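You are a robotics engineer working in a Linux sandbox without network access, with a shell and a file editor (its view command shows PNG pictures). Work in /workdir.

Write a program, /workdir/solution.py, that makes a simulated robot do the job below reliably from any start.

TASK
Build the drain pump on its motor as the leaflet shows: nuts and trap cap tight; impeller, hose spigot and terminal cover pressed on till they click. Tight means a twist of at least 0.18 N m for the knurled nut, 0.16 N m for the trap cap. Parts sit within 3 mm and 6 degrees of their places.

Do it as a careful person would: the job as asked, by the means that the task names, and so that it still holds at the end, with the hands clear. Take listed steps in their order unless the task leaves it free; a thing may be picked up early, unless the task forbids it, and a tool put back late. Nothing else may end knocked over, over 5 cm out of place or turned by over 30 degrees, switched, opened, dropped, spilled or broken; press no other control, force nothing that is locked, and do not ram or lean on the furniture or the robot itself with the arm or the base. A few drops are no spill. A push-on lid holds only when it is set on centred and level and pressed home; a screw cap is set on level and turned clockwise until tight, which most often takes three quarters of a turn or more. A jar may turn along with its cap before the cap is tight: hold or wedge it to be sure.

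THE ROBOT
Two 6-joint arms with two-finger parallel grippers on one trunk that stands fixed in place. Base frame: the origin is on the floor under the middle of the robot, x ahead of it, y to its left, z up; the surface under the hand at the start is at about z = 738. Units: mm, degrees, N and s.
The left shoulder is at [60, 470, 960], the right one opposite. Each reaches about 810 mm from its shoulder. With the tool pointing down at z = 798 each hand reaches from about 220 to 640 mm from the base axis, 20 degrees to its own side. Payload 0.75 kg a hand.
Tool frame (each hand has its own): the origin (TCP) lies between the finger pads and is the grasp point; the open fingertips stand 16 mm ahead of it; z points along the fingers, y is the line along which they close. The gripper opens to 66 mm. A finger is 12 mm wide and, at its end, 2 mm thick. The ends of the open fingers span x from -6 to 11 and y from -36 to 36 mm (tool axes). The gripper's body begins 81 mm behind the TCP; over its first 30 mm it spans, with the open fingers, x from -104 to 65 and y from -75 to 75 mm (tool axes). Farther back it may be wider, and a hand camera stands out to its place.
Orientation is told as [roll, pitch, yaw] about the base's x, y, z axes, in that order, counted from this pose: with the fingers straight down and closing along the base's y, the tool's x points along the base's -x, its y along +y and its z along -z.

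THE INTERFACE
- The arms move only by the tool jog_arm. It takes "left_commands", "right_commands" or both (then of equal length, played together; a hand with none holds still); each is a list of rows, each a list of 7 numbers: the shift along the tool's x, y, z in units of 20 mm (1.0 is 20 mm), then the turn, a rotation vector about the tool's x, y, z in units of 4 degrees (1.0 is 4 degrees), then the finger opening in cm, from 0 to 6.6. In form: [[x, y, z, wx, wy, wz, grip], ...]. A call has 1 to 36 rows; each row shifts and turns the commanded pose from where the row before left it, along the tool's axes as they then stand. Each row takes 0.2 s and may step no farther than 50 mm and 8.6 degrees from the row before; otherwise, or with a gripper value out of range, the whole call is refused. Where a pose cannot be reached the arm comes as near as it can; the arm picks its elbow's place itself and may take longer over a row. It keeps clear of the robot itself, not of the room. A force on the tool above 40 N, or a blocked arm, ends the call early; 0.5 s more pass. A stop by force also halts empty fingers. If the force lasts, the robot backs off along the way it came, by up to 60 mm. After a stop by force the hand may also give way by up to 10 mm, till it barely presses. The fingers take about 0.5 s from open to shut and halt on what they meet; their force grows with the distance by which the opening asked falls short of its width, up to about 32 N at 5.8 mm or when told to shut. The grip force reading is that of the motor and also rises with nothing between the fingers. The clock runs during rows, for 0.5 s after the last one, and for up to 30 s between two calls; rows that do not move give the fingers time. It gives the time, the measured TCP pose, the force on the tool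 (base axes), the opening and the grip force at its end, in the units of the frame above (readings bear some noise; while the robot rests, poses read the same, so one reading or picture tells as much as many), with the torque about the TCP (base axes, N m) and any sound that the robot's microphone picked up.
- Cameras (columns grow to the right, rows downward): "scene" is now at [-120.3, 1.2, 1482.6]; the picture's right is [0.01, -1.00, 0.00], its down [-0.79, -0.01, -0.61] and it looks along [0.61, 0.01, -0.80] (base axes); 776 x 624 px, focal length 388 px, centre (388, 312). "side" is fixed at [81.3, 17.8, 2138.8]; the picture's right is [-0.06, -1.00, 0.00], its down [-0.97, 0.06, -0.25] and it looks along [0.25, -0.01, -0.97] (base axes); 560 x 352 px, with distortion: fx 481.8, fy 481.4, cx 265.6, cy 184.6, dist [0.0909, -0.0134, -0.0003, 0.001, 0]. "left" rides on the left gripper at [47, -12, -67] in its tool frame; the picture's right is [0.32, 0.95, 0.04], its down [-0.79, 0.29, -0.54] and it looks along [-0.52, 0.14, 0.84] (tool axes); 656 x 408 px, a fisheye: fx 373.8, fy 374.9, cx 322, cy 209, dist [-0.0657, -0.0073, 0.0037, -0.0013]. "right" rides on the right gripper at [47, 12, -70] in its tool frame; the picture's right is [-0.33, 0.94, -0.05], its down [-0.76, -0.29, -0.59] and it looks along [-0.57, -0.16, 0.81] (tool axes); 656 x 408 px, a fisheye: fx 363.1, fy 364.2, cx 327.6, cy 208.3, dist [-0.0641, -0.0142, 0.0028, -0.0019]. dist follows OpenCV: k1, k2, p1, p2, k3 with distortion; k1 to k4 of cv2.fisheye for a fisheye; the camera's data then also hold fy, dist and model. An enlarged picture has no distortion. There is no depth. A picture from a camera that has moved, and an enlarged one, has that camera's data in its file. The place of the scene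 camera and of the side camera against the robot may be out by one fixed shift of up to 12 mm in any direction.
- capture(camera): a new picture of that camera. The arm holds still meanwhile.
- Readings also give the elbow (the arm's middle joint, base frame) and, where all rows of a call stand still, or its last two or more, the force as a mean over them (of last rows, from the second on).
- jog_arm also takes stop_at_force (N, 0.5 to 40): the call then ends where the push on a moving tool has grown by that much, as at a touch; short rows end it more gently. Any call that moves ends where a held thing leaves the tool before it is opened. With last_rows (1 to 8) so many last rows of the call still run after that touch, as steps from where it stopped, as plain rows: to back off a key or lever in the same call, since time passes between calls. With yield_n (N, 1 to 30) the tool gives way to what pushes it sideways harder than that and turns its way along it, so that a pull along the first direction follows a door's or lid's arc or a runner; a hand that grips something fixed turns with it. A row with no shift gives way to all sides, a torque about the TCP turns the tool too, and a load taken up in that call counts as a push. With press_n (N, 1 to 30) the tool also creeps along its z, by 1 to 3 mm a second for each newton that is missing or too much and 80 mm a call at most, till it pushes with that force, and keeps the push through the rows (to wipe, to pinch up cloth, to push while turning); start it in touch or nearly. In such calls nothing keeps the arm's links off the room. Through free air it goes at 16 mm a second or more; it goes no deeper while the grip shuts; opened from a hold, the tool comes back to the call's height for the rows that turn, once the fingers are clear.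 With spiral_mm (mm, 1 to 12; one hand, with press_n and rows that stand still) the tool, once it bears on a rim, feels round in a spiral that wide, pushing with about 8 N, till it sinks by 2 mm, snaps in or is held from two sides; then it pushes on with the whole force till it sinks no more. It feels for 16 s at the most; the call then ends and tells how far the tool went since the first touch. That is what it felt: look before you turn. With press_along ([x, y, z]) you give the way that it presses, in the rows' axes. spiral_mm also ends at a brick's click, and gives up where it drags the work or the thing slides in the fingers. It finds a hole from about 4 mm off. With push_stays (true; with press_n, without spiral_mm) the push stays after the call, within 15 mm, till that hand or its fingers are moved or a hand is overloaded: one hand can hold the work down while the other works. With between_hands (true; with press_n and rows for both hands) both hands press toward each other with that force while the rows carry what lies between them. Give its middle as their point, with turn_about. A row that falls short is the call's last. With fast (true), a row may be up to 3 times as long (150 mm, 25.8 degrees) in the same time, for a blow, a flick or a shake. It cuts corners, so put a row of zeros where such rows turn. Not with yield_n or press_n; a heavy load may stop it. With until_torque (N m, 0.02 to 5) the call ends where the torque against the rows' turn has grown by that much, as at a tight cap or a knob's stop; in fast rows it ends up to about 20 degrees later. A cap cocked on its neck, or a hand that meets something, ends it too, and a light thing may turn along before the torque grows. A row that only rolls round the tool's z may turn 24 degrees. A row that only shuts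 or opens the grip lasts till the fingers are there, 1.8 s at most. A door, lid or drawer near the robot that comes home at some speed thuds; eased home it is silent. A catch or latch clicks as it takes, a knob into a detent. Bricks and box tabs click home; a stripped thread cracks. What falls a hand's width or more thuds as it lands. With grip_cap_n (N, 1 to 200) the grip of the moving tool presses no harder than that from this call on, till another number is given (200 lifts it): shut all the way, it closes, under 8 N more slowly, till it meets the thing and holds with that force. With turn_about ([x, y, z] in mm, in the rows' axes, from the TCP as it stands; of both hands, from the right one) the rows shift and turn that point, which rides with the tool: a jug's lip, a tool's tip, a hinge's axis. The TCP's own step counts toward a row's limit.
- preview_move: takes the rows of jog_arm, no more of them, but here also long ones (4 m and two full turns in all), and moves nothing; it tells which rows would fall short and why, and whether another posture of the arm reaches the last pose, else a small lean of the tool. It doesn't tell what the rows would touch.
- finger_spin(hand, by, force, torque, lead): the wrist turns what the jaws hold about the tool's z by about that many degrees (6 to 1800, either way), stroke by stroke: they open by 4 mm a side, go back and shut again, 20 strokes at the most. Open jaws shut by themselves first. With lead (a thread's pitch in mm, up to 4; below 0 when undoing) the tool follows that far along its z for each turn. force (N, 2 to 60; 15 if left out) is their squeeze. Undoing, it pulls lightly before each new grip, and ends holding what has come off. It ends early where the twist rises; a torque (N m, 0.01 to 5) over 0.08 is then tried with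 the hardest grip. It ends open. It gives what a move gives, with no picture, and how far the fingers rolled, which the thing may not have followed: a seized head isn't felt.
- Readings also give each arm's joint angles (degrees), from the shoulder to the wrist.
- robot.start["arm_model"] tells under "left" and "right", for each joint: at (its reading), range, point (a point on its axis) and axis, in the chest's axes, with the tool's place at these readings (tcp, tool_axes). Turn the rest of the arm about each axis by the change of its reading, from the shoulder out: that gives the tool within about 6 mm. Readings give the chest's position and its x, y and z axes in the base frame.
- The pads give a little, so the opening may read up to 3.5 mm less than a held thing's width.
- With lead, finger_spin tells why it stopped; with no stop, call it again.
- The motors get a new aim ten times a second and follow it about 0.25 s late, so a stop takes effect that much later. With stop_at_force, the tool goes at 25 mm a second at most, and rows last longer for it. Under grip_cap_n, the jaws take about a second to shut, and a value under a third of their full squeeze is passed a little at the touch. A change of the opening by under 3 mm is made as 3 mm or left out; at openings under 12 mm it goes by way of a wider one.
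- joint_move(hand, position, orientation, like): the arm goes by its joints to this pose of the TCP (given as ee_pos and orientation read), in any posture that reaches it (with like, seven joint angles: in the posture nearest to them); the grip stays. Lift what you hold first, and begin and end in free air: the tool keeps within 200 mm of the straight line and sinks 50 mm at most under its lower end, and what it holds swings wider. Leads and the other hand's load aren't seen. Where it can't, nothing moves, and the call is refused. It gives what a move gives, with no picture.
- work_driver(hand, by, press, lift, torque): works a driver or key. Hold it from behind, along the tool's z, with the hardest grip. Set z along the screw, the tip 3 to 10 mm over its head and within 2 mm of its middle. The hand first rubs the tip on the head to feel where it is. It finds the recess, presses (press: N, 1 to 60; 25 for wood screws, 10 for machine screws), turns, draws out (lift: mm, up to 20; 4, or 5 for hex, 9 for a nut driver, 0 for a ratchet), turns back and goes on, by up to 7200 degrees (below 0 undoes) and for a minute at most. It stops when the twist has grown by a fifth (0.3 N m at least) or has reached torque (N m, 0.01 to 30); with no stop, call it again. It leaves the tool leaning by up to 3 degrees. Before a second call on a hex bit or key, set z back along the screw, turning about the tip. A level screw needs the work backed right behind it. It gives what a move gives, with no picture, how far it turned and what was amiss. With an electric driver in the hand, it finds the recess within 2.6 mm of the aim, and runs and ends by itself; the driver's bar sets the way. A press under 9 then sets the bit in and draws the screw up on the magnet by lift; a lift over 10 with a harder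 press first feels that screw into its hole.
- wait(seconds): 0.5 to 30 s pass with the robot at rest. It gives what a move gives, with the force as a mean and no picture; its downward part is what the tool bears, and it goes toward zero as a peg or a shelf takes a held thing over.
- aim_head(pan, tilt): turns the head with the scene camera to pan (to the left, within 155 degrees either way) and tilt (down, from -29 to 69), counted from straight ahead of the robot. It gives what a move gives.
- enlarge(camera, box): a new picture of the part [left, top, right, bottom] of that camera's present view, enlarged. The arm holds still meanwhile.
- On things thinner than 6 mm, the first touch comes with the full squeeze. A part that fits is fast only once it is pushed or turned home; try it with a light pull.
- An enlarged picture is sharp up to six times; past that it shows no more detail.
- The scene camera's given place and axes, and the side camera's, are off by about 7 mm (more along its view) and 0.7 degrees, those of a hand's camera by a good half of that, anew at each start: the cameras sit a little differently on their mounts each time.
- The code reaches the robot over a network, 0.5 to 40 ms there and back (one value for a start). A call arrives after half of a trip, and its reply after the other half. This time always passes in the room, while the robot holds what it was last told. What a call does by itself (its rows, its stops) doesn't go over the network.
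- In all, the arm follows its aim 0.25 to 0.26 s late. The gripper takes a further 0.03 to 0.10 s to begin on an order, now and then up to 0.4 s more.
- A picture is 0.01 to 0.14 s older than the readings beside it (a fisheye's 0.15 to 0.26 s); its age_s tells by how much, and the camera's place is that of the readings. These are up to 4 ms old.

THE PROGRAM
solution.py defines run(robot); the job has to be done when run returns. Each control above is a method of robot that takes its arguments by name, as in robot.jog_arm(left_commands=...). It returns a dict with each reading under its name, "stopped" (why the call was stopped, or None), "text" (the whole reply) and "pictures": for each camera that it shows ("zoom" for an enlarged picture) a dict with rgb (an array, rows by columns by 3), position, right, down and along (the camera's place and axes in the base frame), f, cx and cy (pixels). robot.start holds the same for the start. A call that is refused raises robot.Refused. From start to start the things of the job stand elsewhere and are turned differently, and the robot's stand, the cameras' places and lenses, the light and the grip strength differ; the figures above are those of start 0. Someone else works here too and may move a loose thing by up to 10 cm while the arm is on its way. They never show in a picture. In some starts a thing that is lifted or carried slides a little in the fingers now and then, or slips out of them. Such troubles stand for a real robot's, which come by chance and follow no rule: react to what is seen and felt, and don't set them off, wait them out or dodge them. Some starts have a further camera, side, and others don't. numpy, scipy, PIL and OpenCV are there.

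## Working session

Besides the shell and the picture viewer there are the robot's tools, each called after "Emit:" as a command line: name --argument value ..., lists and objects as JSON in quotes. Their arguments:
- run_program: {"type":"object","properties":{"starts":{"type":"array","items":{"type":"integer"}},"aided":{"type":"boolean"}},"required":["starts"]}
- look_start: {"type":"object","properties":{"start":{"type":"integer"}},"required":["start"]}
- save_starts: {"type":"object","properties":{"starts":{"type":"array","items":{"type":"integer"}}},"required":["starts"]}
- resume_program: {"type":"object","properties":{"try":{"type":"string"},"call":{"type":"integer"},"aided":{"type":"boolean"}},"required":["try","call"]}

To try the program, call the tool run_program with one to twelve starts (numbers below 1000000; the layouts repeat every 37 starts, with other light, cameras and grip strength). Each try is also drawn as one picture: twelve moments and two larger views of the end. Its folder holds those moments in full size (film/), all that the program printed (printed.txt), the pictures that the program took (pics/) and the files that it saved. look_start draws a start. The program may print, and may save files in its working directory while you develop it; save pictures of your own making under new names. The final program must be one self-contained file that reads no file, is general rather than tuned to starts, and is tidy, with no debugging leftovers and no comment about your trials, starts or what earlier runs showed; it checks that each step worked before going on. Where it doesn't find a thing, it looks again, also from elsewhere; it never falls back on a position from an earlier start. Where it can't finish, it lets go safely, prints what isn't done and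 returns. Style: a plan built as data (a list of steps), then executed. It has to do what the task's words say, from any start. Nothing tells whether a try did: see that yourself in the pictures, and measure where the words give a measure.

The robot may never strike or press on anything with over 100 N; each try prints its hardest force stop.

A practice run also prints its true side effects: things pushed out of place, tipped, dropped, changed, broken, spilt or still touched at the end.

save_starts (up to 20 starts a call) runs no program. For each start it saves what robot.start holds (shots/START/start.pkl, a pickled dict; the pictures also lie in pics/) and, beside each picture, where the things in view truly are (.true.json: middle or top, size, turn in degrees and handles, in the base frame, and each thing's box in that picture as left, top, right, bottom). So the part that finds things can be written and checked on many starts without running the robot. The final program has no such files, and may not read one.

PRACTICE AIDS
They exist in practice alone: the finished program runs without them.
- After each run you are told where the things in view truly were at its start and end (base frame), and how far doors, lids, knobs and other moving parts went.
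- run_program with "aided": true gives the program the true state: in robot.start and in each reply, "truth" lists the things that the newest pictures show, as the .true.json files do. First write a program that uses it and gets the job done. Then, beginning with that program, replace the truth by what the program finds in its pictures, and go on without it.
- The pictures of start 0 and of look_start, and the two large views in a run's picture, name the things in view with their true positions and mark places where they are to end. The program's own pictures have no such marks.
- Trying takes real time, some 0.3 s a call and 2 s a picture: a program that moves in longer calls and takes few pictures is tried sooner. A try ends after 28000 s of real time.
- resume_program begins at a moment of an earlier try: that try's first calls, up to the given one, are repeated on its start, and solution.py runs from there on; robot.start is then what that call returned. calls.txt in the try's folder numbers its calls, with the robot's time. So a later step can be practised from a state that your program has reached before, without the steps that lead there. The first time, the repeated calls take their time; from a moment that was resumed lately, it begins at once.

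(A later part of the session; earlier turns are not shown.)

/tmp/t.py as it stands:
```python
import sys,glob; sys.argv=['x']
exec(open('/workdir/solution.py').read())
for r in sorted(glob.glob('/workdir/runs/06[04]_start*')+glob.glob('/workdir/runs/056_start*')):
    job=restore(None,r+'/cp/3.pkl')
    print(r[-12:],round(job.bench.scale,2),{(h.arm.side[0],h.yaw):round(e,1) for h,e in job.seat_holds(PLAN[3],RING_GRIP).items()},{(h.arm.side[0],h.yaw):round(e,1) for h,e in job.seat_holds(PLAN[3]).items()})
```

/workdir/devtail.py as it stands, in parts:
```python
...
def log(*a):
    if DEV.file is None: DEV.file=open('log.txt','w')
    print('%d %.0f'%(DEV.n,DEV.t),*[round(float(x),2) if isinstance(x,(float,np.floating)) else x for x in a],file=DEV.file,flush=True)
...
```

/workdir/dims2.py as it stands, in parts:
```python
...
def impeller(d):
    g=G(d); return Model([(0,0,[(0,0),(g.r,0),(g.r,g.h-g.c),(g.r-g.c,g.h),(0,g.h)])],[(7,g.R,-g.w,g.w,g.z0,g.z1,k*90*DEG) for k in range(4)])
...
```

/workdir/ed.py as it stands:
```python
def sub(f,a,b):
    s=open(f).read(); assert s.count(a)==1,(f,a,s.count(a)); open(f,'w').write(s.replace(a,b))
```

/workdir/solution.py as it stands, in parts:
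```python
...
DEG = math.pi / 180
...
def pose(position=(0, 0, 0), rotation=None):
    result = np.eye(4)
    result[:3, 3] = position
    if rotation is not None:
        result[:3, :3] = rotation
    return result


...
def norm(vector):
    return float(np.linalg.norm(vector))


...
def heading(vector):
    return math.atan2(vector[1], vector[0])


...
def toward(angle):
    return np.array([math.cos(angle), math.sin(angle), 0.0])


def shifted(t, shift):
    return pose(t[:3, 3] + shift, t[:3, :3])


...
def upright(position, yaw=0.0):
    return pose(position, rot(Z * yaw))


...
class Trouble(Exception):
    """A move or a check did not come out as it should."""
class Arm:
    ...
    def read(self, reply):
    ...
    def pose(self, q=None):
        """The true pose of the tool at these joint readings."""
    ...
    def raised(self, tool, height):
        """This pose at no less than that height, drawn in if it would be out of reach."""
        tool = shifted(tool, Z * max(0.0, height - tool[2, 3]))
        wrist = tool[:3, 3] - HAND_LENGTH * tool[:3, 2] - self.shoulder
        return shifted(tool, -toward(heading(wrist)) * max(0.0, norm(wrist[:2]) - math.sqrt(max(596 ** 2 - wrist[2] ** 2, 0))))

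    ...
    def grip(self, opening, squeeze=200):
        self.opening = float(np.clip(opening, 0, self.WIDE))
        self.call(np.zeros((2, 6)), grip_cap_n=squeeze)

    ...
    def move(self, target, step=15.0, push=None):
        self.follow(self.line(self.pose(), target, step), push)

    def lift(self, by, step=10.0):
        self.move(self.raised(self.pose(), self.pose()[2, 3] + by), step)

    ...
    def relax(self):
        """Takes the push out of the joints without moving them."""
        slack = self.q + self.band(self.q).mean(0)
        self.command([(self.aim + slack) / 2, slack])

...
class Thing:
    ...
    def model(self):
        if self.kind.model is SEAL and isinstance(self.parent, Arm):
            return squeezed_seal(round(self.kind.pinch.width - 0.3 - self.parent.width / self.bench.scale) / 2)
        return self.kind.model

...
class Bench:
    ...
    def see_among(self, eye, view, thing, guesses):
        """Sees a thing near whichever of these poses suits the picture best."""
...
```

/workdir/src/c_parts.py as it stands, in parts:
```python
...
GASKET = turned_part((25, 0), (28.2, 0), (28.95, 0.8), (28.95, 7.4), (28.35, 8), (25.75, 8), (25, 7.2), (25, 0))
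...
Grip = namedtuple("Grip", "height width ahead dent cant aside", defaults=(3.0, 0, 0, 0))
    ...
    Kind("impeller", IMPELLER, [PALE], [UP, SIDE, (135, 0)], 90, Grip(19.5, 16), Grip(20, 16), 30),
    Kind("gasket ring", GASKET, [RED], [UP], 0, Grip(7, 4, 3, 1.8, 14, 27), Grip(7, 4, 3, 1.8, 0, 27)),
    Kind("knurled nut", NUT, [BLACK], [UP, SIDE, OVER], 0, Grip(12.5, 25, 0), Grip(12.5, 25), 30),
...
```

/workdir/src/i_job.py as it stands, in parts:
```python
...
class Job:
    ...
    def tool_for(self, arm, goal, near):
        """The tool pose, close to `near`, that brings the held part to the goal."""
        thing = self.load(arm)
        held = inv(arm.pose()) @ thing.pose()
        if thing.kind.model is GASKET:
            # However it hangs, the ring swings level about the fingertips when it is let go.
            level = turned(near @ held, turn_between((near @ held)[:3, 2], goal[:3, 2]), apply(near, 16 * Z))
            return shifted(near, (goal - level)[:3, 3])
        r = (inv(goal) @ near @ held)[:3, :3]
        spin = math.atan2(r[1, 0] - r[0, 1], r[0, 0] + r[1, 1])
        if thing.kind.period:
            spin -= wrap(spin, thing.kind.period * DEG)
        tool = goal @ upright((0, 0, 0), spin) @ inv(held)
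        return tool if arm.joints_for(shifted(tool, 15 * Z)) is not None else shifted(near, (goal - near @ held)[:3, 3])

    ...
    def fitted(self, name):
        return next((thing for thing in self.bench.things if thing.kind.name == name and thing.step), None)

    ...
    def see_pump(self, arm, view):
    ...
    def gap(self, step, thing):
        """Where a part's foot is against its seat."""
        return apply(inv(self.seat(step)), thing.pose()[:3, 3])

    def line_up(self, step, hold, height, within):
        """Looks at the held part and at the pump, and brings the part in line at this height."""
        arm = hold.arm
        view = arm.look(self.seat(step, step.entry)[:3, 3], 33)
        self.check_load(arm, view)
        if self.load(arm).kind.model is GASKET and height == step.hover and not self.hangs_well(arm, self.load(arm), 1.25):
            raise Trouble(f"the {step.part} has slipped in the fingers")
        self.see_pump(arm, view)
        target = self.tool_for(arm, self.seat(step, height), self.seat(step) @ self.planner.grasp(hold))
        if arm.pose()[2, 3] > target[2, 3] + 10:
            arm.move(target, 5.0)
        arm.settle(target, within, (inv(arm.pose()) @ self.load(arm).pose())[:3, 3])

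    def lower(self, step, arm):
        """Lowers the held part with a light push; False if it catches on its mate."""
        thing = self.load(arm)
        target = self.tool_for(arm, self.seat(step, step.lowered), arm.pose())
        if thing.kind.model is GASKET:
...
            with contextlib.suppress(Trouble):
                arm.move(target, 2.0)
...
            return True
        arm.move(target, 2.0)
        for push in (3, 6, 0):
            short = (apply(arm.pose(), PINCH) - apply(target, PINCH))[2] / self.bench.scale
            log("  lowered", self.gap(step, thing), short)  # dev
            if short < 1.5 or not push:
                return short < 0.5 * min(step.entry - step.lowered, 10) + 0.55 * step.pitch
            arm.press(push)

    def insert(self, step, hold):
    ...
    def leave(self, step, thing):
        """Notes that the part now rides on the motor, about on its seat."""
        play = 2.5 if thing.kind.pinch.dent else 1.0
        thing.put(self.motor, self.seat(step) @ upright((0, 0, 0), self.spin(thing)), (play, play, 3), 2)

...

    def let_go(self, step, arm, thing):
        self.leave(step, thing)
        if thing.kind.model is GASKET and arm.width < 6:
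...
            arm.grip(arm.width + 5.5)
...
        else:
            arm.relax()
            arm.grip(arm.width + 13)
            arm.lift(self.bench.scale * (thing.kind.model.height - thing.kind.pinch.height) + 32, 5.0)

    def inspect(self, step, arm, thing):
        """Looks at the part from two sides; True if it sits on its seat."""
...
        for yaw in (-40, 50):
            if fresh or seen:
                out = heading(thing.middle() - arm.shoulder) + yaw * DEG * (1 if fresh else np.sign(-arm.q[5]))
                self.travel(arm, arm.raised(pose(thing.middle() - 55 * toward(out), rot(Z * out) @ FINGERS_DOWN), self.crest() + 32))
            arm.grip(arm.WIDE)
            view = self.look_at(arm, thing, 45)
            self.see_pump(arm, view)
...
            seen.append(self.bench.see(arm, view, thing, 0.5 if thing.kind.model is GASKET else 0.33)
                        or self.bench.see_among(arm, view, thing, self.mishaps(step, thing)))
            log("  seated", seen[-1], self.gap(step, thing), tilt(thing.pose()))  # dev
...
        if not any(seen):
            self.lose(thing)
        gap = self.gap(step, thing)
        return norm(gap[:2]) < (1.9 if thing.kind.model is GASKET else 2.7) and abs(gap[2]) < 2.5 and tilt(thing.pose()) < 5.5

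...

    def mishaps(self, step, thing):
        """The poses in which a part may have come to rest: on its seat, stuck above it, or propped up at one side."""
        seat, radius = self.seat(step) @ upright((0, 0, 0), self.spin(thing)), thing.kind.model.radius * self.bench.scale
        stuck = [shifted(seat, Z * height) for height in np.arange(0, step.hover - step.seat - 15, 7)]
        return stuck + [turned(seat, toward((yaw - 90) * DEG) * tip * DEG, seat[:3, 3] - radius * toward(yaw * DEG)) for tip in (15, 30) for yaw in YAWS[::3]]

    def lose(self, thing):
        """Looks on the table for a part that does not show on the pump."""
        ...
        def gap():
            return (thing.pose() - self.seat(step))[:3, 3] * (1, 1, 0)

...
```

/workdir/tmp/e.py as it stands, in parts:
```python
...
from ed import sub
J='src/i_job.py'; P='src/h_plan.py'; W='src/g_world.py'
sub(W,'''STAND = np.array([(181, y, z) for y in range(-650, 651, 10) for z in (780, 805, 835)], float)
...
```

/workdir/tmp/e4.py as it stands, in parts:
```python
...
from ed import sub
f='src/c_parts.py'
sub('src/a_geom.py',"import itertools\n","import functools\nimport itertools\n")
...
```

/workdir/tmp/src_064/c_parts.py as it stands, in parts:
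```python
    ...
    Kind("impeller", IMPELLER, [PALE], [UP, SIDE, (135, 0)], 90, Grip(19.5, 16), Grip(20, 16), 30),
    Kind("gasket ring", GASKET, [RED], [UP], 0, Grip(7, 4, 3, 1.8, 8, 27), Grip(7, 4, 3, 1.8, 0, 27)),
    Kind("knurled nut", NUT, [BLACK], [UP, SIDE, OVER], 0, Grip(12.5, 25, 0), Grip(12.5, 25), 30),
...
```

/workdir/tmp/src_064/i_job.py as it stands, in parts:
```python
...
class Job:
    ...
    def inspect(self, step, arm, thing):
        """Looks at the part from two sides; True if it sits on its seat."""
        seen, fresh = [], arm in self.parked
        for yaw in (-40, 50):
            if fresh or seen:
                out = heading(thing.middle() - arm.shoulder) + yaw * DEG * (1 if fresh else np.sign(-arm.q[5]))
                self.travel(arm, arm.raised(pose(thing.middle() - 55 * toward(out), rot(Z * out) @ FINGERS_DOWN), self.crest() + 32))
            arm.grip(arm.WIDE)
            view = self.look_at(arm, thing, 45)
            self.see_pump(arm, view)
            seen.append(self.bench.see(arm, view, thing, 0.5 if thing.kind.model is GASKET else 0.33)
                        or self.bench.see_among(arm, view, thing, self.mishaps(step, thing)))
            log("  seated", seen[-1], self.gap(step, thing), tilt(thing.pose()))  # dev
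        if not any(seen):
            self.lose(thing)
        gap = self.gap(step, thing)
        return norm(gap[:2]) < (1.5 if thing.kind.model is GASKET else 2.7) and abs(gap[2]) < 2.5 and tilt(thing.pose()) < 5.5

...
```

View /workdir/tmp/g.png

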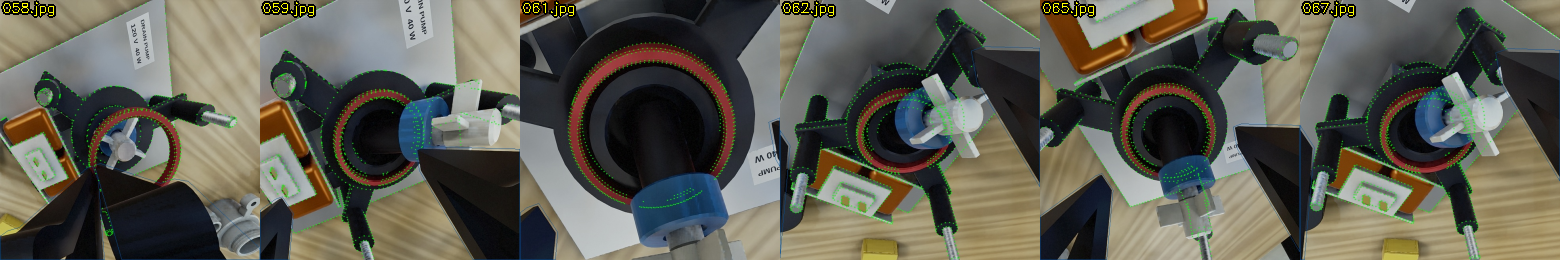

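```bash
cd /workdir && cat > /tmp/e1.py <<'EOF'
import sys; sys.path.insert(0,'/workdir')
from ed import sub
sub('src/c_parts.py','Grip(7, 4, 3, 1.8, 8, 27)','Grip(7, 4, 3, 1.8, 14, 27)')
sub('src/i_job.py','''        arm.move(target, 2.0)
        for push in (3, 6, 0):
''','''        if thing.kind.model is GASKET:
            # The ring stays down in any case: on the way back up it could catch under the impeller.
            with contextlib.suppress(Trouble):
                arm.move(target, 2.0)
            log("  lowered", self.gap(step, thing), (arm.pose() - target)[2, 3])  # dev
            return True
        arm.move(target, 2.0)
        for push in (3, 6, 0):
''')
sub('src/i_job.py','''            if thing.kind.model is GASKET:
                # On the way back up the ring could catch under the impeller and pull the rotor out.
                return True
''','')
s=open('src/i_job.py').read()
a=s.index('    def let_go('); b=s.index('    def inspect(')
s=s[:a]+'''    def let_go(self, step, arm, thing):
        self.leave(step, thing)
        if thing.kind.model is GASKET and arm.width < 6:
            # The hand gives way outward, or the finger inside the ring would rub on the impeller and lift it.
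            out = toward(heading((arm.pose() - thing.pose())[:, 3]))
            arm.grip(arm.width + 5.5)
            arm.opening = 12.5
            arm.move(shifted(arm.pose(), 2.5 * out + 4 * Z), 1.2)
            arm.move(arm.raised(shifted(arm.pose(), 10 * out + 32 * Z), 0), 4.0)
        else:
            arm.relax()
            arm.grip(arm.width + 13)
            arm.lift(self.bench.scale * (thing.kind.model.height - thing.kind.pinch.height) + 32, 5.0)

'''+s[b:]
open('src/i_job.py','w').write(s)
sub('src/i_job.py','''        seen, fresh = [], arm in self.parked
''','''        seen, intact, fresh = [], [], arm in self.parked
''')
sub('src/i_job.py','''            self.see_pump(arm, view)
            seen.append(''','''            self.see_pump(arm, view)
            intact.append(thing.kind.model is not GASKET or self.stays(arm, view, self.fitted("impeller")))
            seen.append(''')
sub('src/i_job.py','''        if not any(seen):
            self.lose(thing)
''','''        if not any(intact):
            raise Trouble("the rotor has come out")
        if not any(seen):
            self.lose(thing)
''')
sub('src/i_job.py','''    def mishaps(self, step, thing):
''','''    def stays(self, arm, view, thing):
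        """Whether a fitted part that is free to turn still shows on its seat."""
        seat = self.seat(thing.step)
        return (self.bench.see_among(arm, view, thing, [seat @ upright((0, 0, 0), yaw * DEG) for yaw in range(0, thing.kind.period, 15)])
                and norm(self.gap(thing.step, thing)) < 5)

    def mishaps(self, step, thing):
''')
EOF
python /tmp/e1.py; python build.py all devtail.py && python /tmp/t.py | sed 's/np.float64//g; s/{[^}]*}//' | head -21 | tr -d "(),'" | tr '\n' ';'; python build.py final; grep -n -E "log\(|# dev|truth|checkpoint" solution.py | head
```

```text
import ok 2082 lines
/056_start10 1.03  {l 90: 5.7 l 180: 3.3 l 270: 17.1};/056_start11 1.07  {l 90: 6.0 l 180: 5.8 l 270: 15.3};/056_start13 1.05  {r 90: 4.7 r 270: 16.6};s/056_start4 0.99  {l 180: 6.1 r 90: 5.1 r 270: 19.6};s/056_start7 1.0  {l 90: 5.1 l 270: 19.9};s/056_start8 0.93  {r 0: 3.5 r 90: 5.5};s/056_start9 0.94  {r 90: 5.2};/060_start12 0.93  {r 0: 3.5 r 90: 7.1};/060_start14 1.0  {r 90: 4.8 r 270: 18.8};/060_start15 1.0  {l 90: 4.8 l 180: 7.8 l 270: 19.4};/060_start16 0.93  {r 0: 4.5 r 90: 9.4};/060_start17 1.03  {l 90: 4.5 l 180: 3.5};s/060_start3 1.06  {r 0: 3.4 r 90: 4.3 r 270: 18.8};s/060_start5 1.04  {l 180: 4.0 r 0: 4.1 r 270: 16.3};/064_start15 1.0  {l 90: 4.8 l 270: 19.4};/064_start16 0.93  {r 0: 4.6 r 90: 9.3};/064_start18 0.94  {r 90: 5.1};/064_start19 0.93  {r 0: 3.5 r 90: 5.2};/064_start48 1.07  {l 90: 6.1 l 180: 5.7 l 270: 15.3};s/064_start5 1.04  {l 180: 4.0 r 0: 4.1 r 270: 16.4};/064_start51 1.01  {r 90: 4.8 r 270: 18.7};import ok 1975 lines
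200:        red = np.clip((np.log(rgb + 8.0) @ (1, -1.3, 0.3) - 0.38) / 0.3, 0, 1)[..., None]
933:        r, g, b = np.log(cv2.GaussianBlur(cv2.remap(view.rgb, pixels, None, cv2.INTER_LINEAR).astype(np.float32), (0, 0), 0.8) + 8).transpose(2, 0, 1)
```

```bash
cd /workdir && ls && wc -l src/*.py solution.py
```

```text
build.py
d2.py
dev.py
devtail.py
dims.py
dims2.py
dry.py
ed.py
exp.py
exp10.py
exp11.py
exp12.py
exp13.py
exp14.py
exp15.py
exp2.py
exp3.py
exp4.py
exp5.py
exp6.py
exp7.py
exp8.py
exp9.py
gi.sh
gl.sh
gs.sh
lay.py
lg.sh
m_.py
mont.py
pic.sh
pics
rng.py
rp.py
runs
s1.py
s2.py
s3.py
s4.py
s5.py
shots
solution.py
src
st.sh
start0
t1.py
t10.py
t11.py
t12.py
t13.py
t2.py
t3.py
t4.py
t5.py
t6.py
t7.py
t8.py
t9.py
tmp
    94 src/a_geom.py
   234 src/b_vision.py
   108 src/c_parts.py
    39 src/d_kin.py
    71 src/e_est.py
   216 src/f_arm.py
   124 src/g_world.py
   240 src/g_xfind.py
   197 src/h_plan.py
   680 src/i_job.py
  1975 solution.py
  3978 total
```

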